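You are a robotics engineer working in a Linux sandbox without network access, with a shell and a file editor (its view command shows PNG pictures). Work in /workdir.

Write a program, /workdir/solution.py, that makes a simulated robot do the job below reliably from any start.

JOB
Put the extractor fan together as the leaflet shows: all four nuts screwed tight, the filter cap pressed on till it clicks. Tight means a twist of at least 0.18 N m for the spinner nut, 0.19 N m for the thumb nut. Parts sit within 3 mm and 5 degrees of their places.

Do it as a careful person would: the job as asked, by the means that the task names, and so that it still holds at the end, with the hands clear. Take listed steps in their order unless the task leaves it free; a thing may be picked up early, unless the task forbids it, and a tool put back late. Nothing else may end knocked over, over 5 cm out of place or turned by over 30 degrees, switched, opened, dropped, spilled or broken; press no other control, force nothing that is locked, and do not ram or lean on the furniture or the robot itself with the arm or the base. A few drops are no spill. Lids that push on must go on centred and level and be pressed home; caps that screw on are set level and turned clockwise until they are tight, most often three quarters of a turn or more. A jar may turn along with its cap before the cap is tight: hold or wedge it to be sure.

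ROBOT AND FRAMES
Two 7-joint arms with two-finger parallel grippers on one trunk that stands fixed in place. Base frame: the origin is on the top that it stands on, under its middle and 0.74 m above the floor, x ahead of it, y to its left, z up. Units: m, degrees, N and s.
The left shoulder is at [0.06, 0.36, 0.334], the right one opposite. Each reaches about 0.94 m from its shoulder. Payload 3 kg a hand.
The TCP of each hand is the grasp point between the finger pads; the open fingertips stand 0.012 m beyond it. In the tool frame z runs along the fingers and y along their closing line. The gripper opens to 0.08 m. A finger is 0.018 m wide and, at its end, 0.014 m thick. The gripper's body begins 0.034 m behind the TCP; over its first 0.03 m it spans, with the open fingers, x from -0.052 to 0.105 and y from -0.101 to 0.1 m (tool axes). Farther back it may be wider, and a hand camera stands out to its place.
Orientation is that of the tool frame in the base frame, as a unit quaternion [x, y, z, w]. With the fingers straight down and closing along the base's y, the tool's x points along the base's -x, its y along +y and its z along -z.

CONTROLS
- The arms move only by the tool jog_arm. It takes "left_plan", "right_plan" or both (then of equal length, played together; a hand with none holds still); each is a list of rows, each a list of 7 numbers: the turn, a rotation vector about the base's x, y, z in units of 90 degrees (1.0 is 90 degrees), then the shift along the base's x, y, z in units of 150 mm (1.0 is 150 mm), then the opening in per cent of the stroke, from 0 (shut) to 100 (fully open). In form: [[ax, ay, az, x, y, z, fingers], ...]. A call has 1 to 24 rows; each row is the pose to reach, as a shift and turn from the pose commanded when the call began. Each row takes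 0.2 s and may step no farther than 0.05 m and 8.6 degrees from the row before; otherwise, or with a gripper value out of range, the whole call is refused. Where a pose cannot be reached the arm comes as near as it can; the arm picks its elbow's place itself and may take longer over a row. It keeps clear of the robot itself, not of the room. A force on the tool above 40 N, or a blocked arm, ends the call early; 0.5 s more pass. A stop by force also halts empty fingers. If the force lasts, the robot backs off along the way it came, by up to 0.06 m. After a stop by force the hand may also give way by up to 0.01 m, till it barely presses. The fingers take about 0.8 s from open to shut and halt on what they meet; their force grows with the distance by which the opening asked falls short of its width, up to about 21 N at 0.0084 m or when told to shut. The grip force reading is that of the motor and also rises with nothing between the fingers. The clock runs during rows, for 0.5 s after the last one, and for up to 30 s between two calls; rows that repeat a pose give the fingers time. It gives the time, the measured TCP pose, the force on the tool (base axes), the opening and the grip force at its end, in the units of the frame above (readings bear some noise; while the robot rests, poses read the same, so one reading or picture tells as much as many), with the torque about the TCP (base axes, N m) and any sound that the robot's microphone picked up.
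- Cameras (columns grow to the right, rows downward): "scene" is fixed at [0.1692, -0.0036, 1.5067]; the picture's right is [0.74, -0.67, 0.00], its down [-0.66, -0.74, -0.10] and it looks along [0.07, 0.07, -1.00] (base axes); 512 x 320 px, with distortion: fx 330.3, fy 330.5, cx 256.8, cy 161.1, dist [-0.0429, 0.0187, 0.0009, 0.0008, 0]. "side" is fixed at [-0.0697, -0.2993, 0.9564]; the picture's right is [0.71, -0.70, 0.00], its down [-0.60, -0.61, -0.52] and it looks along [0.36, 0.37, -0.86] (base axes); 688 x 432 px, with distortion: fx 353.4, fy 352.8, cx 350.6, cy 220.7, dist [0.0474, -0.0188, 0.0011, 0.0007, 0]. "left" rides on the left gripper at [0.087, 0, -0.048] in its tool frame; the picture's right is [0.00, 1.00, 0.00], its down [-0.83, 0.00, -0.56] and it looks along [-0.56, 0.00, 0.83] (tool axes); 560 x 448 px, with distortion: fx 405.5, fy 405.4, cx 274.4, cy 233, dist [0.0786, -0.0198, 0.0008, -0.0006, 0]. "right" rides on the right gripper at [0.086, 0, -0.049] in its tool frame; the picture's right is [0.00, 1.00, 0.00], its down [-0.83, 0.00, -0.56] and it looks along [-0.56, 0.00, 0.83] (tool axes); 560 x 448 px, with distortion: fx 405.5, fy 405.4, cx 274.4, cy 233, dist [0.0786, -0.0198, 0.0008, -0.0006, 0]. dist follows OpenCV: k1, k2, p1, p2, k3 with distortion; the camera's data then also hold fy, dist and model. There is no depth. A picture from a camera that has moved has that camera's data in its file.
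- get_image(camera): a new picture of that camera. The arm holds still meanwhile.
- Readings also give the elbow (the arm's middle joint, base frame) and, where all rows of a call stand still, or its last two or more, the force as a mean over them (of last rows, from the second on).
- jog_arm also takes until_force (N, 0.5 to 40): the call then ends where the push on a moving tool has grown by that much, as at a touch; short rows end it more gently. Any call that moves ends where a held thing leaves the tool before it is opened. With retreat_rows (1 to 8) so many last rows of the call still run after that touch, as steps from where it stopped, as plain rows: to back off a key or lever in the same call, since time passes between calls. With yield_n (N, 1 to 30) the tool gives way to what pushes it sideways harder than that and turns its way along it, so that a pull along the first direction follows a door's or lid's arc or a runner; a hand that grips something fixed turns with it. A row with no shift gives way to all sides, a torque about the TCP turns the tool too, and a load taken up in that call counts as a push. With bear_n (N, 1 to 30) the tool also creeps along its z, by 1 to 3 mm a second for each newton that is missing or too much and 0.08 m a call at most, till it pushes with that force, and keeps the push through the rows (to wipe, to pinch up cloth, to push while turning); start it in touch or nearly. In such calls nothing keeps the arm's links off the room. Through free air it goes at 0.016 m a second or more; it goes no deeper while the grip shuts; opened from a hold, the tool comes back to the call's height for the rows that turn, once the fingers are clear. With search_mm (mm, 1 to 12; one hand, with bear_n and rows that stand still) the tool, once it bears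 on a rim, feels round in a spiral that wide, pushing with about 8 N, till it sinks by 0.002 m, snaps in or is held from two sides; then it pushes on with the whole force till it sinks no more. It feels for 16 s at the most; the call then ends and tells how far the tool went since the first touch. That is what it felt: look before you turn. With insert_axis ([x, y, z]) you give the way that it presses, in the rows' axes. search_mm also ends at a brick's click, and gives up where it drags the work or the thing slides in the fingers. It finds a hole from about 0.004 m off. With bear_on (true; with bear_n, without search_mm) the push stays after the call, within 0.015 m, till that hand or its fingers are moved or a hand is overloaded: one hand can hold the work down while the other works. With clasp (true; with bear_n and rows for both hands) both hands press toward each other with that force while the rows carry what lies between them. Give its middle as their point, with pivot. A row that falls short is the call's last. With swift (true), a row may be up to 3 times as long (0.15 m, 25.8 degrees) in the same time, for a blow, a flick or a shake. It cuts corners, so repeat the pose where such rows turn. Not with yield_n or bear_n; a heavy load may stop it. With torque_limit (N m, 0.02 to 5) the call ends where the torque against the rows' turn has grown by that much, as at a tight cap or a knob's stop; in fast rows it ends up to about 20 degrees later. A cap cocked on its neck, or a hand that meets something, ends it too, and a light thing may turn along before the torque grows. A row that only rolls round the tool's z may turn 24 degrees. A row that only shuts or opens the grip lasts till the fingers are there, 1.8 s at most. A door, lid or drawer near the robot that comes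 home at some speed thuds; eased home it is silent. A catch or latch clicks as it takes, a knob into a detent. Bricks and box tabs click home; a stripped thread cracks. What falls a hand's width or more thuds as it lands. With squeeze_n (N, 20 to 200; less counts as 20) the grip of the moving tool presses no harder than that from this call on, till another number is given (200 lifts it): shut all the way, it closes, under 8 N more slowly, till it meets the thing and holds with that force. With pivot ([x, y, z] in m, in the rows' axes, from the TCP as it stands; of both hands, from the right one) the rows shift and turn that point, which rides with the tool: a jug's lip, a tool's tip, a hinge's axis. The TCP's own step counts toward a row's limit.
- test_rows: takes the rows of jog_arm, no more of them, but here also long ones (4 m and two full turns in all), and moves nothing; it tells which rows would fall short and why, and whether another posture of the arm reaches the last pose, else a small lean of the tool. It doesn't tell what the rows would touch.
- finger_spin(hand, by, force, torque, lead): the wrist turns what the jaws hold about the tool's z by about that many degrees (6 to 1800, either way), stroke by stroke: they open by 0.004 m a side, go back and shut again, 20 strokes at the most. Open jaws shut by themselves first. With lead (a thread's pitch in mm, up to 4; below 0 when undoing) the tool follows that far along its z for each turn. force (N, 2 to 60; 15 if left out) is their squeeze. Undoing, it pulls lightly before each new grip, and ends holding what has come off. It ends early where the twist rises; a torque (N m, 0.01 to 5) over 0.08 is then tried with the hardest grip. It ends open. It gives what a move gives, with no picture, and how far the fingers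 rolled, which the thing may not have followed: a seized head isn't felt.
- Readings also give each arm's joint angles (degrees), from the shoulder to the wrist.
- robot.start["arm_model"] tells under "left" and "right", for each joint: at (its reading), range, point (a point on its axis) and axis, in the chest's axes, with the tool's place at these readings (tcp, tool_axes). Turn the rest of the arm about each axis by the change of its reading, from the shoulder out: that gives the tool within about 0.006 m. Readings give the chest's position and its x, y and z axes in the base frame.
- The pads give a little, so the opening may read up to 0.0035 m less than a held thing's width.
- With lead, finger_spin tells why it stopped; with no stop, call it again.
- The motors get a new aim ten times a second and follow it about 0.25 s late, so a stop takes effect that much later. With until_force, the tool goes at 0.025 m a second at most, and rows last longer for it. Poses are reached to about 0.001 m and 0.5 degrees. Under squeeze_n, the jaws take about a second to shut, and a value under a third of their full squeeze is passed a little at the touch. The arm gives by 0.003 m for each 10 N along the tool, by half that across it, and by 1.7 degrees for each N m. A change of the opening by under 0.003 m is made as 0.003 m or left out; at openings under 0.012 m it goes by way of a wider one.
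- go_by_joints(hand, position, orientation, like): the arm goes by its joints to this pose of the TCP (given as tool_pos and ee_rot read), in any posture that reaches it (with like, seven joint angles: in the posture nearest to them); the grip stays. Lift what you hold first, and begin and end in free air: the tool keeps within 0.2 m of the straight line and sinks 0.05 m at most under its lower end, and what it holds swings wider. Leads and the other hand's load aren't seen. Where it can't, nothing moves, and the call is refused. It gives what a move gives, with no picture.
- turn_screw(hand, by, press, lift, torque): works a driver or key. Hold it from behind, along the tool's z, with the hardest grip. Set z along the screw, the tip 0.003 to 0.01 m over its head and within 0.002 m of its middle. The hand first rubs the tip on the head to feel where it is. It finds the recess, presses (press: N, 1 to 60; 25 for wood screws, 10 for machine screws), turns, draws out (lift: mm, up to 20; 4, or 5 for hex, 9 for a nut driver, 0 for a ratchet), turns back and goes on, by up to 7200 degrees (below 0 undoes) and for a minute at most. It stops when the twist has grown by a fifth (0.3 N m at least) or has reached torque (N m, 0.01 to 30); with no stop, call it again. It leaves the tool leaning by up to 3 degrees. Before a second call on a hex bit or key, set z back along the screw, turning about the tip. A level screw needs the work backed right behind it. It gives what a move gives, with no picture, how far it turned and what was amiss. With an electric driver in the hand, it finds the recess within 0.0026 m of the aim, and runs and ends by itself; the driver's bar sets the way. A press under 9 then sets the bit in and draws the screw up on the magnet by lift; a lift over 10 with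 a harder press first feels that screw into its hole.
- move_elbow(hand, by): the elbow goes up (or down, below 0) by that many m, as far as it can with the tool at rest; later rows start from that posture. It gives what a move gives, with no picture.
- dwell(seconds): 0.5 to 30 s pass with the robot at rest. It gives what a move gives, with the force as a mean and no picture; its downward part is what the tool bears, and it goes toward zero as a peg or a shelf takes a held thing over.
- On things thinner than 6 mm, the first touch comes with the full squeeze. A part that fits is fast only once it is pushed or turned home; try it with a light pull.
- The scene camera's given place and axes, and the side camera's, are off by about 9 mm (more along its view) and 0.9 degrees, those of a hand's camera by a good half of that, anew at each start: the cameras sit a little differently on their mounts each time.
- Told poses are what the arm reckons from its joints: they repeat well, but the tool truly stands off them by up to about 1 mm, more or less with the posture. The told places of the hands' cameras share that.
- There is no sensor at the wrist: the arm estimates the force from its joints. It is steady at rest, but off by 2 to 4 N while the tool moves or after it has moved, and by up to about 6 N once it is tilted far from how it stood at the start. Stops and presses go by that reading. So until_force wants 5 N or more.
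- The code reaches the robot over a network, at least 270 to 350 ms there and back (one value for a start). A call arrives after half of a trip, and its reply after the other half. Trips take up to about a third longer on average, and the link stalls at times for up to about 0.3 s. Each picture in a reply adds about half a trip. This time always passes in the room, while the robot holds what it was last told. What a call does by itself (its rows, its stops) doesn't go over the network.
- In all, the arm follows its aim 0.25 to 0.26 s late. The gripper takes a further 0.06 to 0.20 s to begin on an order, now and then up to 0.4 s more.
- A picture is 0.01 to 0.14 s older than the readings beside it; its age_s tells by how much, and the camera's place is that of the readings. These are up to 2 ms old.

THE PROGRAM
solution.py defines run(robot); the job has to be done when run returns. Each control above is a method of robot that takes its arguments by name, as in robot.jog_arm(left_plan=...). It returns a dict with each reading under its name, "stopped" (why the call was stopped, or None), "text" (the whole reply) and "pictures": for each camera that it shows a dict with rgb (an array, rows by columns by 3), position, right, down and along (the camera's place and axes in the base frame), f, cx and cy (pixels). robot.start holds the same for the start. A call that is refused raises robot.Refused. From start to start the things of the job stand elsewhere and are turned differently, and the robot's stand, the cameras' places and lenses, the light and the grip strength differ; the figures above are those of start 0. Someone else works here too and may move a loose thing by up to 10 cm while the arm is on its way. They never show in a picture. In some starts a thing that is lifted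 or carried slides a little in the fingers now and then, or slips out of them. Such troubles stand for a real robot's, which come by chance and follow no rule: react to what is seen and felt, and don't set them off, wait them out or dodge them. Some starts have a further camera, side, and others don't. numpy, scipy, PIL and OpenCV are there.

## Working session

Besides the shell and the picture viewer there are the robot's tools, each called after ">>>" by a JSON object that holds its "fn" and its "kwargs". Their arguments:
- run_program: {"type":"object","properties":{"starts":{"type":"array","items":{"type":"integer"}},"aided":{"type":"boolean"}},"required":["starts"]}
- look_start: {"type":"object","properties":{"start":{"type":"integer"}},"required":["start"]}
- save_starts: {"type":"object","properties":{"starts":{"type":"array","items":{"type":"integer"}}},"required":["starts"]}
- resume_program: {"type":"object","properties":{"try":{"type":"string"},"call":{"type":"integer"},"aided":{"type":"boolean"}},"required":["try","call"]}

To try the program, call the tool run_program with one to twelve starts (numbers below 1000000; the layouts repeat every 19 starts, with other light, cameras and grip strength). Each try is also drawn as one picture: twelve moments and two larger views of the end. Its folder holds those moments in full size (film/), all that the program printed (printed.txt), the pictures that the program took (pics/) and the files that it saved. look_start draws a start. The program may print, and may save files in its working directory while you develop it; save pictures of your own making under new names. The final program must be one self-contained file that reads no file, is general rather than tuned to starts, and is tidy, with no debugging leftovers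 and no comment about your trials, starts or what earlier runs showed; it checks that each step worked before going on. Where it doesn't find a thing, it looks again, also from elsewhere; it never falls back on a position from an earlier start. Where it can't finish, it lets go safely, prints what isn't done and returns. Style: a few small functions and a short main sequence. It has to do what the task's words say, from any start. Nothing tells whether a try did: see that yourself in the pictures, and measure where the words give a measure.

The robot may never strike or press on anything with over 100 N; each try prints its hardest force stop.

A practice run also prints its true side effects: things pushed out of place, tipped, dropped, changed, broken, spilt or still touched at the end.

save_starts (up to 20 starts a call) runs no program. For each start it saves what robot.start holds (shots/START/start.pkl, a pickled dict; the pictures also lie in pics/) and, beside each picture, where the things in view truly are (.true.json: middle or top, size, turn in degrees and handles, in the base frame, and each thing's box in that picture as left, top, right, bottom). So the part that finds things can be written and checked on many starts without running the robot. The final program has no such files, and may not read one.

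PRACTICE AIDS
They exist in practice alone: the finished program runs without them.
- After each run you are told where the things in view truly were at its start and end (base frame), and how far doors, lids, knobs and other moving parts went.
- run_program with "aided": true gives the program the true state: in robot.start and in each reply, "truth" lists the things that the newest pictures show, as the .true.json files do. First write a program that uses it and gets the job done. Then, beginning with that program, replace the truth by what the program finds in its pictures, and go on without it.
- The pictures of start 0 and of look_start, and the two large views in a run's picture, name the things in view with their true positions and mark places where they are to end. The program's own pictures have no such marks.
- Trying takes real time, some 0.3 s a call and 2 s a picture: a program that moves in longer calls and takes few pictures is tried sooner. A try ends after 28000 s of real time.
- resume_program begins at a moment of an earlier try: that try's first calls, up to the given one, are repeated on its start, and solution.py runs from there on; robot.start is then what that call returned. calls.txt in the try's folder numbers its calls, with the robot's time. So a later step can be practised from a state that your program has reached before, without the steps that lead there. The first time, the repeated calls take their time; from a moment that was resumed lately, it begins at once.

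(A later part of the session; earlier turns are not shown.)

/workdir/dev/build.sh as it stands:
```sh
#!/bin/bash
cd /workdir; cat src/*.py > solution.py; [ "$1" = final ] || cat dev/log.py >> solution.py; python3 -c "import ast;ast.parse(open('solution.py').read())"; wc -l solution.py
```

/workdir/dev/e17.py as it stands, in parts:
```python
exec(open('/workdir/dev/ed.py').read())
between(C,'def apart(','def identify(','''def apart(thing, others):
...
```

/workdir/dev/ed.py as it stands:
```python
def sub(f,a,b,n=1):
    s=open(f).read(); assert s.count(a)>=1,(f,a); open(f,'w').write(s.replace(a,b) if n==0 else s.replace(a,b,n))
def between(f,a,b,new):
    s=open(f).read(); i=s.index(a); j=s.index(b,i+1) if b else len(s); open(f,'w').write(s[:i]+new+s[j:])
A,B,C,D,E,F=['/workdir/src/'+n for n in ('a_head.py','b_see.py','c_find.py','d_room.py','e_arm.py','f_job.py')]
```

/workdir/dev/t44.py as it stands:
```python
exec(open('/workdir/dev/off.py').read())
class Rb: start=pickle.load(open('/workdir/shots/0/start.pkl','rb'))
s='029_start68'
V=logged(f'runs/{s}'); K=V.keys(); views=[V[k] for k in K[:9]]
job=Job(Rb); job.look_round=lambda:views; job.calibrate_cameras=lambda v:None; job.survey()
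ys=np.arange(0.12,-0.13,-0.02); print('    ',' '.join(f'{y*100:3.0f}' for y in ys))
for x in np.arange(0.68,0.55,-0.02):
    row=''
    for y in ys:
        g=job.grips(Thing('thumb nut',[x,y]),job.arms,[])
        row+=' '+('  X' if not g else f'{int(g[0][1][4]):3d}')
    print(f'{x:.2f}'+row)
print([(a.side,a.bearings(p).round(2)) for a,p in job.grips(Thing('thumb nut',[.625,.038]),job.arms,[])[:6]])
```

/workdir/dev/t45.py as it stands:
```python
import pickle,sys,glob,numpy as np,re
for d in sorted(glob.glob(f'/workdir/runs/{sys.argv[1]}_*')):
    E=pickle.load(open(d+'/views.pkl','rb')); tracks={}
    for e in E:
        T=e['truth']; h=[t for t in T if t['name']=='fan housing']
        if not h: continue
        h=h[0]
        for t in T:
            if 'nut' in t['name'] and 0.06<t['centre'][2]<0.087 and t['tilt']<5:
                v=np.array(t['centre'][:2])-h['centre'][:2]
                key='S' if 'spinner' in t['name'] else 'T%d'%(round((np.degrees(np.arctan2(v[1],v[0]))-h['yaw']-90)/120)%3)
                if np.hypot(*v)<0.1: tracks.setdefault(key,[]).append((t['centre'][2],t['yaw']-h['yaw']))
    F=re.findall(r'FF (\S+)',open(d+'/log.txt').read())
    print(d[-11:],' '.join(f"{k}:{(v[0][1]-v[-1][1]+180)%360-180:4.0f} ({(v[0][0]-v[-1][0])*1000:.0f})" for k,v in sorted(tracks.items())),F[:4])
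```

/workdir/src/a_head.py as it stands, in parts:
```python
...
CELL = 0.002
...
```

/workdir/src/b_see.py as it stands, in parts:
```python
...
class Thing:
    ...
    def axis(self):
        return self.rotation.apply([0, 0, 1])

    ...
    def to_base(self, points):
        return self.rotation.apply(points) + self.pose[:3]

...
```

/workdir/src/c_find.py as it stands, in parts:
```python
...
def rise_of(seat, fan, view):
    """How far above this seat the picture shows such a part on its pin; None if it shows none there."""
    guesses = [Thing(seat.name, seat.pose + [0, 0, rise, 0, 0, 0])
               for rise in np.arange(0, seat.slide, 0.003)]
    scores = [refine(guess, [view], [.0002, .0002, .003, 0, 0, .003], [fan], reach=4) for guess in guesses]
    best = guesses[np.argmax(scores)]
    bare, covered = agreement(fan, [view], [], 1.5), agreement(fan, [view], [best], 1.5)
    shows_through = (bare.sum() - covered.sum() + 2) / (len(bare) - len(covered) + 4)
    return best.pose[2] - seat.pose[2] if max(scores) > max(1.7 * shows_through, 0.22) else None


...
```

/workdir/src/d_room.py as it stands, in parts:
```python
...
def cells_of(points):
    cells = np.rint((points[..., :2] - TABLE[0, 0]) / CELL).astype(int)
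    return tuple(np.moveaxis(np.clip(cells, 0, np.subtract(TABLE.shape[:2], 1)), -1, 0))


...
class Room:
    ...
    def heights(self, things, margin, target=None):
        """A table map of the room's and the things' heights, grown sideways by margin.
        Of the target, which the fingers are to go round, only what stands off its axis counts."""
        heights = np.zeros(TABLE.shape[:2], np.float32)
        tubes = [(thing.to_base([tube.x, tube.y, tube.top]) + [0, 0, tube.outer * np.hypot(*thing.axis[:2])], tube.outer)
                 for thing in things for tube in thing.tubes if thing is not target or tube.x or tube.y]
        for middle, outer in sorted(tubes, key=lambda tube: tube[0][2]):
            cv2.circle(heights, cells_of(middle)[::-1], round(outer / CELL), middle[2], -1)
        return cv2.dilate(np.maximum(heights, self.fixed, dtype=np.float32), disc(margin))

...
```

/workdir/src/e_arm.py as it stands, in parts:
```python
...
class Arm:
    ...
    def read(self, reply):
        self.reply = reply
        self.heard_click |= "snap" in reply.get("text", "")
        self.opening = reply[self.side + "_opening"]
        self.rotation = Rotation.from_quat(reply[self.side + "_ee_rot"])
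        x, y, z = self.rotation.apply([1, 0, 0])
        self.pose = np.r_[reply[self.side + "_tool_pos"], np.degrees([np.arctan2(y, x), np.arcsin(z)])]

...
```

```bash
cd /workdir && python3 - <<'EOF'
exec(open('/workdir/dev/ed.py').read())
sub(C,"max(scores) > max(1.7 * shows_through, 0.22)","max(scores) > 0.16 + 0.7 * shows_through")
EOF
awk 'length>120 {print FILENAME": "FNR": "$0}' src/*.py; python3 -m pyflakes solution.py 2>/dev/null | head
```

```text
src/b_see.py: 110:             for radius, z in {(outer - bevel, top), (outer, top - bevel), (outer, bottom), (inner, top), (inner, bottom)}:
src/d_room.py: 47:         tubes = [(thing.to_base([tube.x, tube.y, tube.top]) + [0, 0, tube.outer * np.hypot(*thing.axis[:2])], tube.outer)
```

```bash
cd /workdir && python3 - <<'EOF'
exec(open('/workdir/dev/ed.py').read())
sub(B,"            for radius, z in {(outer - bevel, top), (outer, top - bevel), (outer, bottom), (inner, top), (inner, bottom)}:\n",
"            rims = {(outer - bevel, top), (outer, top - bevel), (outer, bottom), (inner, top), (inner, bottom)}\n            for radius, z in rims:\n")
between(D,"        tubes = [(thing.to_base","        return cv2.dilate",
"""        tops = [(thing.to_base([tube.x, tube.y, tube.top]) + [0, 0, tube.outer * np.hypot(*thing.axis[:2])], tube)
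                for thing in things for tube in thing.tubes if thing is not target or tube.x or tube.y]
        for middle, tube in sorted(tops, key=lambda top: top[0][2]):
            cv2.circle(heights, cells_of(middle)[::-1], round(tube.outer / CELL), middle[2], -1)
""")
EOF
awk 'length>120 {print FILENAME": "FNR": "$0}' src/*.py; python3 dev/t44.py | tail -2 | cut -c1-100; bash dev/build.sh; rm -rf src_v37; cp -r src src_v37
```

```text
0.56   X  45   0   0   0   0   0   0   0   0  35 -20   X
[('left', array([   0.65,  -29.68,    0.02, -120.32,   45.  ])), ('left', array([   0.65,  -29.68,  
1213 solution.py
```

>>> {"fn": "run_program", "kwargs": {"starts": [107,108,109,110,111,112,113,114,116,117,118,119], "aided": true}}

```text
start 107: the program ran to its end; ended at 1678 s after 523 calls; force stops 0; side effects: none; picture: runs/037_start107/film.png
truly, at the start (base frame, m): fan housing middle [0.293, 0.339, 0.042], turned -93.0 degrees; impeller middle [0.123, 0.117, 0.013], turned -176.0 degrees; rubber sleeve middle [0.473, 0.319, 0.01], turned -54.0 degrees; rubber sleeve middle [0.299, 0.186, 0.01], turned -3.0 degrees; rubber sleeve middle [0.446, 0.513, 0.01], turned 104.0 degrees; fan grille middle [0.226, 0.615, 0.015], turned 53.0 degrees; grease filter middle [0.181, -0.096, 0.009], turned 20.0 degrees; spinner nut middle [0.46, -0.106, 0.01], turned -14.0 degrees; thumb nut middle [0.421, 0.175, 0.008], turned 164.0 degrees; thumb nut middle [0.285, 0.076, 0.008], turned 169.0 degrees; thumb nut middle [0.472, 0.021, 0.008], turned 172.0 degrees; filter cap middle [0.456, 0.636, 0.009], turned -116.0 degrees; leaflet middle [0.618, 0.169, 0.133], turned -90.0 degrees
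truly, at the end (base frame, m): fan housing middle [0.414, -0.116, 0.042], turned -169.0 degrees; impeller middle [0.413, -0.114, 0.049], turned 137.0 degrees; rubber sleeve middle [0.331, -0.087, 0.056], turned -169.0 degrees; rubber sleeve middle [0.431, -0.202, 0.056], turned -42.0 degrees; rubber sleeve middle [0.48, -0.058, 0.056], turned 12.0 degrees; fan grille middle [0.421, -0.109, 0.081], turned -49.0 degrees; grease filter middle [0.414, -0.115, 0.079], turned 50.0 degrees; spinner nut middle [0.414, -0.116, 0.072], turned -46.0 degrees; thumb nut middle [0.48, -0.058, 0.079], turned 102.0 degrees; thumb nut middle [0.33, -0.087, 0.079], turned 135.0 degrees; thumb nut middle [0.431, -0.202, 0.079], turned 57.0 degrees; filter cap middle [0.414, -0.115, 0.098], turned 154.0 degrees; leaflet middle [0.624, -0.445, 0.133], turned -90.0 degrees
Mishap: the spinner nut is not where it was
The fan is put together.

start 108: the program ran to its end; ended at 4283 s after 1006 calls; force stops 0; side effects: none; picture: runs/037_start108/film.png
truly, at the start (base frame, m): fan housing middle [0.262, 0.315, 0.042], turned -20.0 degrees; impeller middle [0.173, 0.05, 0.013], turned 131.0 degrees; rubber sleeve middle [0.409, 0.537, 0.01], turned -71.0 degrees; rubber sleeve middle [0.496, 0.195, 0.01], turned -25.0 degrees; rubber sleeve middle [0.37, 0.648, 0.01], turned 178.0 degrees; fan grille middle [0.148, 0.595, 0.015], turned 46.0 degrees; grease filter middle [0.149, -0.226, 0.009], turned -91.0 degrees; spinner nut middle [0.467, -0.132, 0.01], turned 127.0 degrees; thumb nut middle [0.433, 0.209, 0.008], turned -84.0 degrees; thumb nut middle [0.458, -0.039, 0.008], turned 20.0 degrees; thumb nut middle [0.449, 0.131, 0.008], turned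 78.0 degrees; filter cap middle [0.459, 0.317, 0.009], turned -67.0 degrees; leaflet middle [0.626, 0.188, 0.133], turned -91.0 degrees; leaflet middle [0.624, -0.445, 0.133], turned -90.0 degrees
truly, at the end (base frame, m): fan housing middle [0.344, 0.0, 0.042], turned -92.0 degrees; impeller middle [0.342, 0.002, 0.049], turned 138.0 degrees; rubber sleeve middle [0.303, 0.078, 0.056], turned -161.0 degrees; rubber sleeve middle [0.297, -0.074, 0.056], turned -134.0 degrees; fan grille middle [0.353, -0.001, 0.081], turned -92.0 degrees; grease filter middle [0.149, -0.226, 0.009], turned -91.0 degrees; spinner nut middle [0.344, 0.0, 0.072], turned 101.0 degrees; thumb nut middle [0.218, 0.133, 0.008], turned 178.0 degrees; thumb nut middle [0.303, 0.077, 0.079], turned 33.0 degrees; thumb nut middle [0.297, -0.074, 0.079], turned 77.0 degrees; filter cap middle [0.459, 0.317, 0.009], turned -67.0 degrees; leaflet middle [0.624, -0.445, 0.133], turned -90.0 degrees
Mishap: the spinner nut slipped out of the fingers
Mishap: the sleeve is not where it was
Mishap: the thumb nut slipped out of the fingers
Mishap: the thumb nut is not seen in its place
Mishap: the thumb nut does not get tight
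Mishap: the thumb nut does not get tight
Mishap: the thumb nut does not get tight
Mishap: the thumb nut does not get tight
Mishap: the thumb nut does not go on
Mishap: the thumb nut does not get tight
Giving up. Not done: thumb nut, thumb nut, filter, cap

start 109: the program ran to its end; ended at 1559 s after 492 calls; force stops 0; side effects: none; picture: runs/037_start109/film.png
truly, at the start (base frame, m): fan housing middle [0.258, 0.191, 0.042], turned 95.0 degrees; impeller middle [0.205, -0.031, 0.013], turned -14.0 degrees; rubber sleeve middle [0.472, 0.258, 0.01], turned 68.0 degrees; rubber sleeve middle [0.477, 0.333, 0.01], turned 156.0 degrees; rubber sleeve middle [0.479, 0.654, 0.01], turned -81.0 degrees; fan grille middle [0.263, 0.483, 0.015], turned 107.0 degrees; grease filter middle [0.344, -0.23, 0.009], turned 178.0 degrees; spinner nut middle [0.405, 0.111, 0.01], turned -106.0 degrees; thumb nut middle [0.379, 0.034, 0.008], turned -103.0 degrees; thumb nut middle [0.228, -0.235, 0.008], turned -8.0 degrees; thumb nut middle [0.367, -0.099, 0.008], turned -71.0 degrees; filter cap middle [0.456, 0.57, 0.009], turned -58.0 degrees; leaflet middle [0.624, 0.247, 0.133], turned -89.0 degrees; leaflet middle [0.624, -0.445, 0.133], turned -90.0 degrees
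truly, at the end (base frame, m): fan housing middle [0.4, 0.1, 0.042], turned 74.0 degrees; impeller middle [0.402, 0.099, 0.049], turned -24.0 degrees; rubber sleeve middle [0.422, 0.014, 0.056], turned -75.0 degrees; rubber sleeve middle [0.315, 0.124, 0.056], turned 86.0 degrees; rubber sleeve middle [0.463, 0.161, 0.056], turned -127.0 degrees; fan grille middle [0.407, 0.106, 0.081], turned -46.0 degrees; grease filter middle [0.401, 0.1, 0.079], turned -152.0 degrees; spinner nut middle [0.4, 0.1, 0.072], turned -36.0 degrees; thumb nut middle [0.421, 0.014, 0.079], turned -119.0 degrees; thumb nut middle [0.463, 0.161, 0.079], turned 60.0 degrees; thumb nut middle [0.315, 0.124, 0.079], turned -74.0 degrees; filter cap middle [0.401, 0.1, 0.098], turned -118.0 degrees; leaflet middle [0.624, -0.445, 0.133], turned -90.0 degrees
Mishap: the thumb nut is not where it was
The fan is put together.

start 110: the program ran to its end; ended at 1654 s after 529 calls; force stops 1, the hardest at 40 N; side effects: none; picture: runs/037_start110/film.png
truly, at the start (base frame, m): fan housing middle [0.261, 0.353, 0.042], turned 90.0 degrees; impeller middle [0.253, 0.154, 0.013], turned 79.0 degrees; rubber sleeve middle [0.392, 0.248, 0.01], turned -161.0 degrees; rubber sleeve middle [0.298, 0.535, 0.01], turned 146.0 degrees; rubber sleeve middle [0.395, 0.635, 0.01], turned 27.0 degrees; fan grille middle [0.163, 0.627, 0.015], turned 11.0 degrees; grease filter middle [0.24, -0.065, 0.009], turned -178.0 degrees; spinner nut middle [0.444, 0.145, 0.01], turned -145.0 degrees; thumb nut middle [0.379, 0.028, 0.008], turned 122.0 degrees; thumb nut middle [0.456, 0.037, 0.008], turned 111.0 degrees; thumb nut middle [0.371, 0.088, 0.008], turned 115.0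 degrees; filter cap middle [0.514, 0.707, 0.009], turned -127.0 degrees; leaflet middle [0.624, -0.345, 0.133], turned -90.0 degrees; leaflet middle [0.595, 0.279, 0.133], turned -90.0 degrees; amber soap bottle middle [0.36, -0.45, 0.052], turned -94.0 degrees; pump collar middle [0.355, -0.365, 0.015], turned 180.0 degrees
truly, at the end (base frame, m): fan housing middle [0.383, -0.07, 0.042], turned 33.0 degrees; impeller middle [0.385, -0.069, 0.049], turned 19.0 degrees; rubber sleeve middle [0.343, -0.148, 0.056], turned 179.0 degrees; rubber sleeve middle [0.336, 0.004, 0.056], turned 33.0 degrees; rubber sleeve middle [0.471, -0.066, 0.056], turned -42.0 degrees; fan grille middle [0.393, -0.069, 0.081], turned -87.0 degrees; grease filter middle [0.384, -0.07, 0.079], turned 172.0 degrees; spinner nut middle [0.383, -0.07, 0.072], turned -160.0 degrees; thumb nut middle [0.336, 0.004, 0.079], turned 12.0 degrees; thumb nut middle [0.471, -0.066, 0.079], turned -25.0 degrees; thumb nut middle [0.343, -0.148, 0.079], turned 63.0 degrees; filter cap middle [0.383, -0.069, 0.097], turned 139.0 degrees; amber soap bottle middle [0.36, -0.45, 0.052], turned -94.0 degrees; leaflet middle [0.624, -0.345, 0.133], turned -90.0 degrees
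Mishap: the filter is not where it was
The fan is put together.

start 111: the program ran to its end; ended at 2441 s after 821 calls; force stops 1, the hardest at 40 N; side effects: none; picture: runs/037_start111/film.png
truly, at the start (base frame, m): fan housing middle [0.265, 0.311, 0.042], turned -75.0 degrees; impeller middle [0.175, 0.061, 0.013], turned 93.0 degrees; rubber sleeve middle [0.434, 0.361, 0.01], turned -66.0 degrees; rubber sleeve middle [0.426, 0.415, 0.01], turned 172.0 degrees; rubber sleeve middle [0.37, 0.626, 0.01], turned -5.0 degrees; fan grille middle [0.209, 0.579, 0.015], turned 174.0 degrees; grease filter middle [0.238, -0.181, 0.009], turned 159.0 degrees; spinner nut middle [0.445, 0.199, 0.01], turned -177.0 degrees; thumb nut middle [0.364, 0.086, 0.008], turned -141.0 degrees; thumb nut middle [0.433, -0.225, 0.008], turned -177.0 degrees; thumb nut middle [0.378, -0.068, 0.008], turned -32.0 degrees; filter cap middle [0.451, 0.482, 0.009], turned -76.0 degrees; leaflet middle [0.61, 0.239, 0.133], turned -89.0 degrees
truly, at the end (base frame, m): fan housing middle [0.347, 0.004, 0.042], turned 176.0 degrees; impeller middle [0.346, 0.005, 0.049], turned 146.0 degrees; rubber sleeve middle [0.342, -0.084, 0.056], turned -142.0 degrees; rubber sleeve middle [0.273, 0.053, 0.056], turned 121.0 degrees; rubber sleeve middle [0.426, 0.042, 0.056], turned -91.0 degrees; fan grille middle [0.341, 0.013, 0.078], turned 45.0 degrees; grease filter middle [0.238, -0.181, 0.009], turned 159.0 degrees; spinner nut middle [0.347, 0.004, 0.072], turned 73.0 degrees; thumb nut middle [0.319, -0.038, 0.076], turned -140.0 degrees; thumb nut middle [0.389, -0.184, 0.008], turned -146.0 degrees; thumb nut middle [0.341, -0.084,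 0.081], turned 73.0 degrees; filter cap middle [0.451, 0.482, 0.009], turned -76.0 degrees; leaflet middle [0.624, -0.445, 0.133], turned -90.0 degrees
Mishap: the fingers did not close on the thumb nut
Mishap: the thumb nut does not go on
Mishap: the thumb nut is not seen in its place
Mishap: the thumb nut does not go on
Mishap: the thumb nut does not go on
Mishap: the thumb nut does not go on
Mishap: the thumb nut does not go on
Mishap: the thumb nut does not go on
Giving up. Not done: thumb nut, thumb nut, thumb nut, filter, cap

start 112: the program ran to its end; ended at 1566 s after 486 calls; force stops 0; side effects: none; picture: runs/037_start112/film.png
truly, at the start (base frame, m): fan housing middle [0.266, 0.453, 0.042], turned -68.0 degrees; impeller middle [0.338, 0.187, 0.013], turned 24.0 degrees; rubber sleeve middle [0.586, 0.616, 0.01], turned -84.0 degrees; rubber sleeve middle [0.43, 0.365, 0.01], turned 127.0 degrees; rubber sleeve middle [0.425, 0.431, 0.01], turned -66.0 degrees; fan grille middle [0.349, 0.727, 0.015], turned -168.0 degrees; grease filter middle [0.203, -0.043, 0.009], turned -140.0 degrees; spinner nut middle [0.468, 0.068, 0.01], turned -138.0 degrees; thumb nut middle [0.206, 0.226, 0.008], turned -171.0 degrees; thumb nut middle [0.378, -0.138, 0.008], turned -126.0 degrees; thumb nut middle [0.481, 0.0, 0.008], turned 178.0 degrees; filter cap middle [0.521, 0.596, 0.009], turned 15.0 degrees; leaflet middle [0.62, 0.296, 0.133], turned -93.0 degrees
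truly, at the end (base frame, m): fan housing middle [0.307, 0.008, 0.042], turned -176.0 degrees; impeller middle [0.309, 0.008, 0.049], turned -24.0 degrees; rubber sleeve middle [0.38, 0.057, 0.056], turned -127.0 degrees; rubber sleeve middle [0.314, -0.079, 0.056], turned 52.0 degrees; rubber sleeve middle [0.228, 0.046, 0.056], turned -137.0 degrees; fan grille middle [0.299, 0.012, 0.081], turned 64.0 degrees; grease filter middle [0.307, 0.007, 0.079], turned -111.0 degrees; spinner nut middle [0.307, 0.008, 0.072], turned 105.0 degrees; thumb nut middle [0.38, 0.058, 0.079], turned 108.0 degrees; thumb nut middle [0.228, 0.046, 0.079], turned -149.0 degrees; thumb nut middle [0.314, -0.08, 0.079], turned -158.0 degrees; filter cap middle [0.307, 0.008, 0.097], turned -65.0 degrees; amber soap bottle middle [0.36, -0.45, 0.052], turned -94.0 degrees; leaflet middle [0.624, -0.345, 0.133], turned -90.0 degrees
The fan is put together.

start 113: the simulator could not run this start; take another

start 114: the program ran to its end; ended at 1727 s after 600 calls; force stops 0; side effects: none; picture: runs/037_start114/film.png
truly, at the start (base frame, m): fan housing middle [0.276, 0.308, 0.042], turned -93.0 degrees; impeller middle [0.172, 0.104, 0.013], turned -100.0 degrees; rubber sleeve middle [0.422, 0.13, 0.01], turned -8.0 degrees; rubber sleeve middle [0.463, 0.149, 0.01], turned -143.0 degrees; rubber sleeve middle [0.422, 0.716, 0.01], turned -76.0 degrees; fan grille middle [0.184, 0.523, 0.015], turned 4.0 degrees; grease filter middle [0.131, -0.15, 0.009], turned 94.0 degrees; spinner nut middle [0.467, 0.342, 0.01], turned -79.0 degrees; thumb nut middle [0.433, 0.25, 0.008], turned -68.0 degrees; thumb nut middle [0.391, -0.239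, 0.008], turned 111.0 degrees; thumb nut middle [0.437, 0.0, 0.008], turned -39.0 degrees; filter cap middle [0.362, 0.525, 0.009], turned 105.0 degrees; leaflet middle [0.62, 0.237, 0.133], turned -88.0 degrees; leaflet middle [0.624, -0.445, 0.133], turned -90.0 degrees; pot brush middle [0.335, -0.355, 0.041], turned -180.0 degrees
truly, at the end (base frame, m): fan housing middle [0.365, -0.01, 0.042], turned -169.0 degrees; impeller middle [0.364, -0.011, 0.049], turned -147.0 degrees; rubber sleeve middle [0.381, -0.097, 0.056], turned -23.0 degrees; rubber sleeve middle [0.282, 0.019, 0.056], turned 80.0 degrees; rubber sleeve middle [0.432, 0.048, 0.056], turned -109.0 degrees; fan grille middle [0.367, -0.018, 0.081], turned -170.0 degrees; grease filter middle [0.366, -0.01, 0.079], turned 144.0 degrees; spinner nut middle [0.365, -0.01, 0.072], turned 151.0 degrees; thumb nut middle [0.432, 0.047, 0.079], turned -156.0 degrees; thumb nut middle [0.282, 0.019, 0.079], turned 115.0 degrees; thumb nut middle [0.381, -0.096, 0.079], turned -138.0 degrees; filter cap middle [0.366, -0.009, 0.097], turned 24.0 degrees; leaflet middle [0.624, -0.445, 0.133], turned -90.0 degrees
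Mishap: the impeller is not where it was
Mishap: the thumb nut slipped out of the fingers
The fan is put together.

start 116: the program ran to its end; ended at 1557 s after 501 calls; force stops 0; side effects: none; picture: runs/037_start116/film.png
truly, at the start (base frame, m): fan housing middle [0.27, 0.273, 0.042], turned -179.0 degrees; impeller middle [0.135, 0.026, 0.013], turned 179.0 degrees; rubber sleeve middle [0.356, 0.579, 0.01], turned 139.0 degrees; rubber sleeve middle [0.497, 0.381, 0.01], turned -120.0 degrees; rubber sleeve middle [0.449, 0.368, 0.01], turned 90.0 degrees; fan grille middle [0.121, 0.539, 0.015], turned -60.0 degrees; grease filter middle [0.292, -0.198, 0.009], turned 145.0 degrees; spinner nut middle [0.429, 0.192, 0.01], turned 179.0 degrees; thumb nut middle [0.322, 0.133, 0.008], turned 111.0 degrees; thumb nut middle [0.538, -0.179, 0.008], turned -3.0 degrees; thumb nut middle [0.407, 0.142, 0.008], turned -174.0 degrees; filter cap middle [0.319, 0.432, 0.009], turned -7.0 degrees; leaflet middle [0.627, 0.24, 0.133], turned -89.0 degrees; pot brush middle [0.335, -0.355, 0.041], turned 180.0 degrees; leaflet middle [0.624, -0.445, 0.133], turned -90.0 degrees
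truly, at the end (base frame, m): fan housing middle [0.361, -0.007, 0.042], turned 113.0 degrees; impeller middle [0.36, -0.008, 0.049], turned -122.0 degrees; rubber sleeve middle [0.28, -0.041, 0.056], turned 112.0 degrees; rubber sleeve middle [0.431, -0.06, 0.056], turned 23.0 degrees; fan grille middle [0.353, -0.01, 0.081], turned 113.0 degrees; grease filter middle [0.362, -0.007, 0.079], turned 115.0 degrees; spinner nut middle [0.361, -0.007, 0.072], turned 123.0 degrees; thumb nut middle [0.432, -0.06, 0.079], turned 58.0 degrees; thumb nut middle [0.372, 0.08, 0.079], turned -56.0 degrees; thumb nut middle [0.28, -0.041, 0.079], turned 153.0 degrees; filter cap middle [0.362, -0.007, 0.098], turned -87.0 degrees; leaflet middle [0.624, -0.445, 0.133], turned -90.0 degrees
Mishap: the sleeve slipped out of the fingers
The fan is put together.

start 117: the program ran to its end; ended at 1731 s after 567 calls; force stops 1, the hardest at 40 N; side effects: none; picture: runs/037_start117/film.png
truly, at the start (base frame, m): fan housing middle [0.267, 0.223, 0.042], turned -7.0 degrees; impeller middle [0.172, -0.131, 0.013], turned 67.0 degrees; rubber sleeve middle [0.446, 0.345, 0.01], turned 144.0 degrees; rubber sleeve middle [0.441, 0.149, 0.01], turned 81.0 degrees; rubber sleeve middle [0.426, 0.408, 0.01], turned 92.0 degrees; fan grille middle [0.271, 0.485, 0.015], turned 41.0 degrees; grease filter middle [0.491, -0.239, 0.009], turned 90.0 degrees; spinner nut middle [0.444, 0.206, 0.01], turned 126.0 degrees; thumb nut middle [0.15, 0.043, 0.008], turned 61.0 degrees; thumb nut middle [0.353, -0.169, 0.008], turned -96.0 degrees; thumb nut middle [0.303, 0.029, 0.008], turned 180.0 degrees; filter cap middle [0.501, 0.469, 0.009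], turned 89.0 degrees; leaflet middle [0.614, 0.069, 0.133], turned -94.0 degrees
truly, at the end (base frame, m): fan housing middle [0.342, 0.01, 0.042], turned -61.0 degrees; impeller middle [0.342, 0.012, 0.049], turned 93.0 degrees; rubber sleeve middle [0.267, 0.056, 0.056], turned 105.0 degrees; rubber sleeve middle [0.341, -0.078, 0.056], turned 135.0 degrees; rubber sleeve middle [0.419, 0.053, 0.056], turned 44.0 degrees; fan grille middle [0.35, 0.015, 0.081], turned -61.0 degrees; grease filter middle [0.342, 0.012, 0.079], turned 100.0 degrees; spinner nut middle [0.342, 0.01, 0.072], turned 38.0 degrees; thumb nut middle [0.266, 0.055, 0.079], turned -60.0 degrees; thumb nut middle [0.341, -0.078, 0.079], turned -125.0 degrees; thumb nut middle [0.418, 0.054, 0.079], turned 169.0 degrees; filter cap middle [0.342, 0.011, 0.098], turned 19.0 degrees
Mishap: the grille does not go on
Mishap: the thumb nut does not go on
The fan is put together.

start 118: the program ran to its end; ended at 1642 s after 521 calls; force stops 0; side effects: none; picture: runs/037_start118/film.png
truly, at the start (base frame, m): fan housing middle [0.305, 0.242, 0.042], turned -165.0 degrees; impeller middle [0.19, 0.01, 0.013], turned 170.0 degrees; rubber sleeve middle [0.257, 0.442, 0.01], turned -88.0 degrees; rubber sleeve middle [0.433, 0.394, 0.01], turned 95.0 degrees; fan grille middle [0.238, 0.662, 0.015], turned -24.0 degrees; grease filter middle [0.18, -0.195, 0.009], turned 138.0 degrees; spinner nut middle [0.382, -0.196, 0.01], turned 89.0 degrees; thumb nut middle [0.307, -0.06, 0.008], turned -88.0 degrees; thumb nut middle [0.373, -0.015, 0.008], turned 42.0 degrees; thumb nut middle [0.314, -0.113, 0.008], turned 106.0 degrees; filter cap middle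 [0.52, 0.614, 0.009], turned -139.0 degrees; leaflet middle [0.6, 0.122, 0.133], turned -85.0 degrees
truly, at the end (base frame, m): fan housing middle [0.369, 0.048, 0.042], turned 179.0 degrees; impeller middle [0.367, 0.048, 0.049], turned 166.0 degrees; rubber sleeve middle [0.293, 0.093, 0.056], turned 46.0 degrees; rubber sleeve middle [0.368, -0.04, 0.056], turned -164.0 degrees; rubber sleeve middle [0.446, 0.091, 0.056], turned 3.0 degrees; fan grille middle [0.377, 0.053, 0.081], turned -60.0 degrees; grease filter middle [0.369, 0.049, 0.079], turned -172.0 degrees; spinner nut middle [0.369, 0.048, 0.072], turned 95.0 degrees; thumb nut middle [0.446, 0.091, 0.079], turned -129.0 degrees; thumb nut middle [0.293, 0.093, 0.079], turned 21.0 degrees; thumb nut middle [0.368, -0.04, 0.079], turned 109.0 degrees; filter cap middle [0.369, 0.048, 0.098], turned 151.0 degrees; leaflet middle [0.624, -0.445, 0.133], turned -90.0 degrees
Mishap: the thumb nut slipped out of the fingers
The fan is put together.

start 119: the program ran to its end; ended at 1603 s after 491 calls; force stops 0; side effects: none; picture: runs/037_start119/film.png
truly, at the start (base frame, m): fan housing middle [0.312, 0.417, 0.042], turned -87.0 degrees; impeller middle [0.173, 0.185, 0.013], turned 93.0 degrees; rubber sleeve middle [0.284, 0.174, 0.01], turned -16.0 degrees; rubber sleeve middle [0.525, 0.677, 0.01], turned -117.0 degrees; rubber sleeve middle [0.444, 0.358, 0.01], turned 45.0 degrees; fan grille middle [0.307, 0.656, 0.015], turned 151.0 degrees; grease filter middle [0.179, -0.042, 0.009], turned 72.0 degrees; spinner nut middle [0.496, -0.075, 0.01], turned 82.0 degrees; thumb nut middle [0.36, 0.09, 0.008], turned 12.0 degrees; thumb nut middle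 [0.463, -0.017, 0.008], turned 63.0 degrees; thumb nut middle [0.429, -0.142, 0.008], turned 54.0 degrees; filter cap middle [0.522, 0.588, 0.009], turned -115.0 degrees; leaflet middle [0.598, 0.282, 0.133], turned -88.0 degrees; leaflet middle [0.624, -0.345, 0.133], turned -90.0 degrees
truly, at the end (base frame, m): fan housing middle [0.346, 0.022, 0.042], turned -178.0 degrees; impeller middle [0.345, 0.024, 0.049], turned 111.0 degrees; rubber sleeve middle [0.349, -0.065, 0.056], turned -47.0 degrees; rubber sleeve middle [0.42, 0.068, 0.056], turned 161.0 degrees; rubber sleeve middle [0.268, 0.063, 0.056], turned -60.0 degrees; fan grille middle [0.337, 0.028, 0.081], turned 62.0 degrees; grease filter middle [0.346, 0.023, 0.079], turned -28.0 degrees; spinner nut middle [0.346, 0.022, 0.072], turned -62.0 degrees; thumb nut middle [0.42, 0.069, 0.079], turned -27.0 degrees; thumb nut middle [0.348, -0.065, 0.079], turned 6.0 degrees; thumb nut middle [0.268, 0.064, 0.079], turned 30.0 degrees; filter cap middle [0.346, 0.023, 0.098], turned -180.0 degrees; amber soap bottle middle [0.36, -0.45, 0.052], turned -94.0 degrees; leaflet middle [0.624, -0.345, 0.133], turned -90.0 degrees
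The fan is put together.
```

```bash
cd /workdir; python3 dev/t45.py 037 | cut -c1-70; grep -l crack runs/037_*/log.txt; grep -n "passed its limit" runs/037_*/log.txt | sed 's/q \[[^]]*\]//' | cut -c1-110; grep -E "MISHAP|INSPECT thumb| fing |DONE 4" runs/037_start108/log.txt | sed 's/q \[[^]]*\]//; s/{[^}]*}//; s/  */ /g' | awk '$1>330' | cut -c1-150 | head -30
```

```text
37_start107 S:  16 (6) T0:  22 (6) T1:  22 (6) T2:  23 (6) ['28.8', '2
37_start108 S:  22 (6) T2:  28 (6) ['42.4', '42.2', '42.2', '42.3']
37_start109 S:  21 (6) T0:  22 (6) T1:  39 (6) T2:  27 (6) ['29.7', '2
37_start110 S:  85 (6) T0:  26 (6) T1:  26 (6) T2:  36 (6) ['40.2', '3
37_start111 S:  22 (6) T0:  41 (4) ['29.2', '29.0', '28.8', '29.1']
37_start112 S:  18 (6) T0:  30 (6) T1:  22 (6) T2:  22 (6) ['42.8', '4
37_start114 S:  22 (6) T0:  24 (6) T1:  23 (6) T2:  26 (6) ['22.8', '2
37_start116 S:  18 (6) T0:  19 (6) T1:  14 (6) T2:  18 (6) ['22.5', '2
37_start117 S:  23 (6) T0:  25 (6) T1:  28 (6) T2:  22 (6) ['29.5', '2
37_start118 S:  17 (6) T0:  23 (6) T1:  19 (6) T2:  18 (6) ['21.3', '2
37_start119 S:  73 (6) T0:  45 (6) T1:  32 (6) T2:  25 (6) ['37.2', '3
runs/037_start110/log.txt:422: 413 1268.0    l fing {'by': 1700, 'lead': 1.0, 'torque': 0.22} [ 0.3348 -0.0004
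runs/037_start111/log.txt:305: 295  765.2    l jog_ {'bear_n': 7, 'search_mm': 4} [ 0.3267 -0.0731  0.0957] w 
runs/037_start117/log.txt:323: 320  812.5    r jog_ {'bear_n': 7, 'search_mm': 4} [ 0.3389 -0.0836  0.0926] w 
 350 892.7 INSPECT thumb nut 6.1 0.62 err [ 0.6 -0.4] dz 6.0 tilt 0
 355 968.5 l fing [ 0.3054 -0.0749 0.0903] w 0.0403 F [0.3, 0.1, 0.4] ['fingers rolled: 1120.0', 'strokes: 7']
 361 980.2 INSPECT thumb nut 2.9 0.54 err [ 0.1 -1.1] dz 3.0 tilt 0
 366 1064.8 l fing [ 0.2975 -0.074 0.0904] w 0.0398 F [0.7, 0.5, -1.9] ['fingers rolled: 1072.0', 'strokes: 8', 'stopped: the twist at the wrist rose 
 376 1082.3 INSPECT thumb nut -0.2 0.53 err [-0. -0.8] dz -0.0 tilt 0
 376 1082.3 DONE 4 left
 388 1100.8 MISHAP the thumb nut slipped out of the fingers
 414 1162.7 INSPECT thumb nut None 0.07 err [ 7.6 152.1] dz -0.0 tilt 0
 467 1283.8 INSPECT thumb nut None 0.21 err [ 1.3 -1.5] dz -0.0 tilt 180
 467 1283.8 MISHAP the thumb nut is not seen in its place
 511 1404.7 INSPECT thumb nut -4.3 0.55 err [ 0.1 -0. ] dz -0.0 tilt 180
 516 1483.0 r fing [0.3048 0.0799 0.0896] w 0.0385 F [-0.5, -0.6, -0.6] ['fingers rolled: 1120.0', 'strokes: 7']
 521 1492.1 INSPECT thumb nut -4.4 0.51 err [-0.8 0.2] dz -0.0 tilt 180
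 526 1568.8 r fing [0.3051 0.0785 0.0881] w 0.0385 F [-0.7, -1.2, 0.4] ['fingers rolled: 1120.0', 'strokes: 7']
 531 1578.2 INSPECT thumb nut -4.6 0.51 err [-0.9 0. ] dz -0.0 tilt 180
 536 1653.8 r fing [0.3056 0.0793 0.0895] w 0.0385 F [-1.3, 0.7, -1.4] ['fingers rolled: 1120.0', 'strokes: 7']
 541 1663.0 INSPECT thumb nut -4.1 0.41 err [-0.7 0.3] dz -0.0 tilt 180
 546 1739.3 r fing [0.3049 0.0784 0.0887] w 0.0385 F [-1.1, 0.9, 0.4] ['fingers rolled: 1120.0', 'strokes: 7']
 551 1748.5 INSPECT thumb nut -4.7 0.57 err [-1.3 0.8] dz -0.0 tilt 180
 556 1825.7 r fing [0.3052 0.0786 0.0883] w 0.0385 F [-2.7, -1.0, -1.0] ['fingers rolled: 1120.0', 'strokes: 7']
 561 1835.5 INSPECT thumb nut -4.2 0.5 err [-1.3 0.1] dz -0.0 tilt 180
 561 1835.5 MISHAP the thumb nut does not get tight
 604 1954.9 INSPECT thumb nut -4.3 0.58 err [-0.9 -0.1] dz -0.0 tilt 180
 609 2033.5 r fing [0.3048 0.0786 0.0884] w 0.0385 F [-2.5, -0.7, 0.0] ['fingers rolled: 1120.0', 'strokes: 7']
 614 2042.7 INSPECT thumb nut -4.7 0.52 err [-1.2 1. ] dz -0.0 tilt 180
 619 2119.1 r fing [0.305 0.079 0.0886] w 0.0385 F [-1.6, 0.1, -0.7] ['fingers rolled: 1120.0', 'strokes: 7']
 624 2128.1 INSPECT thumb nut -4.8 0.5 err [-1. 1.1] dz -0.0 tilt 180
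 629 2204.6 r fing [0.3049 0.0789 0.0884] w 0.0385 F [-0.7, 0.6, -2.4] ['fingers rolled: 1120.0', 'strokes: 7']
 634 2213.9 INSPECT thumb nut -4.8 0.55 err [-1. 0.9] dz -0.0 tilt 180
 639 2290.7 r fing [0.3045 0.0784 0.0886] w 0.0385 F [-0.1, -0.8, 0.0] ['fingers rolled: 1120.0', 'strokes: 7']
```

```bash
cd /workdir && grep -E "MISHAP|INSPECT|DONE" runs/037_start111/log.txt | sed 's/  */ /g' | cut -c1-110 | sed -n 14,34p; echo; grep -E "MISHAP|INSPECT" runs/037_start117/log.txt | sed 's/  */ /g' | cut -c1-110 | sed -n 7,16p
```

```text
 279 729.7 INSPECT grille 0.4 0.66 err [-0. -0.4] dz -0.0 tilt 0 yaw -0.0
 279 729.7 DONE 5 left
 299 769.6 INSPECT thumb nut 1.6 0.32 err [-3.2 -0.8] dz 2.0 tilt 27
 303 783.8 MISHAP the fingers did not close on the thumb nut
 348 909.0 INSPECT thumb nut None 0.18 err [-1.7 -0.7] dz 2.0 tilt 41
 368 991.1 MISHAP the thumb nut does not go on
 419 1133.8 INSPECT thumb nut None 0.11 err [ -1. -13.4] dz 3.0 tilt 48
 444 1184.4 INSPECT thumb nut 2.2 0.47 err [1.1 4.3] dz 6.0 tilt 0
 455 1272.1 INSPECT thumb nut None 0.29 err [-13.9 7.5] dz 3.0 tilt 0
 455 1272.1 MISHAP the thumb nut is not seen in its place
 498 1394.1 INSPECT thumb nut None 0.07 err [-14.8 5.1] dz 3.0 tilt 0
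 518 1473.5 MISHAP the thumb nut does not go on
 570 1610.7 INSPECT thumb nut None 0.07 err [-14.5 6.1] dz 3.0 tilt 0
 593 1707.9 MISHAP the thumb nut does not go on
 642 1844.2 INSPECT thumb nut None 0.07 err [-14.8 5.3] dz 2.0 tilt 0
 665 1939.6 MISHAP the thumb nut does not go on
 715 2081.2 INSPECT thumb nut None 0.07 err [-15.6 5.8] dz 2.0 tilt 0
 738 2178.8 MISHAP the thumb nut does not go on
 787 2318.5 INSPECT thumb nut None 0.07 err [-15.9 5.6] dz 2.0 tilt 0
 813 2421.1 MISHAP the thumb nut does not go on
 813 2421.1 MISHAP too many mishaps in one step

 196 532.3 INSPECT sleeve 0.4 0.59 err [0.9 1.2] dz -0.0 tilt 0
 216 567.1 INSPECT sleeve 0.0 0.63 err [0.1 0.1] dz -0.0 tilt 0
 253 654.5 MISHAP the grille does not go on
 286 742.9 INSPECT grille None 0.06 err [ 31.1 -264.1] dz -66.0 tilt 0 yaw 56.2
 304 778.6 INSPECT grille -0.2 0.75 err [0.7 0. ] dz 0.0 tilt 0 yaw 0.2
 324 816.8 INSPECT thumb nut 4.1 0.59 err [-0.6 1.3] dz 6.0 tilt 0
 335 899.9 INSPECT thumb nut 1.2 0.57 err [0.2 1. ] dz 3.0 tilt 0
 346 983.3 INSPECT thumb nut -1.5 0.6 err [-0.5 0.8] dz 0.0 tilt 0
 364 1046.1 INSPECT thumb nut -1.3 0.47 err [0.8 0.8] dz 0.0 tilt 0
 385 1078.4 INSPECT thumb nut 5.1 0.45 err [-0.4 0.6] dz 6.0 tilt 0
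```

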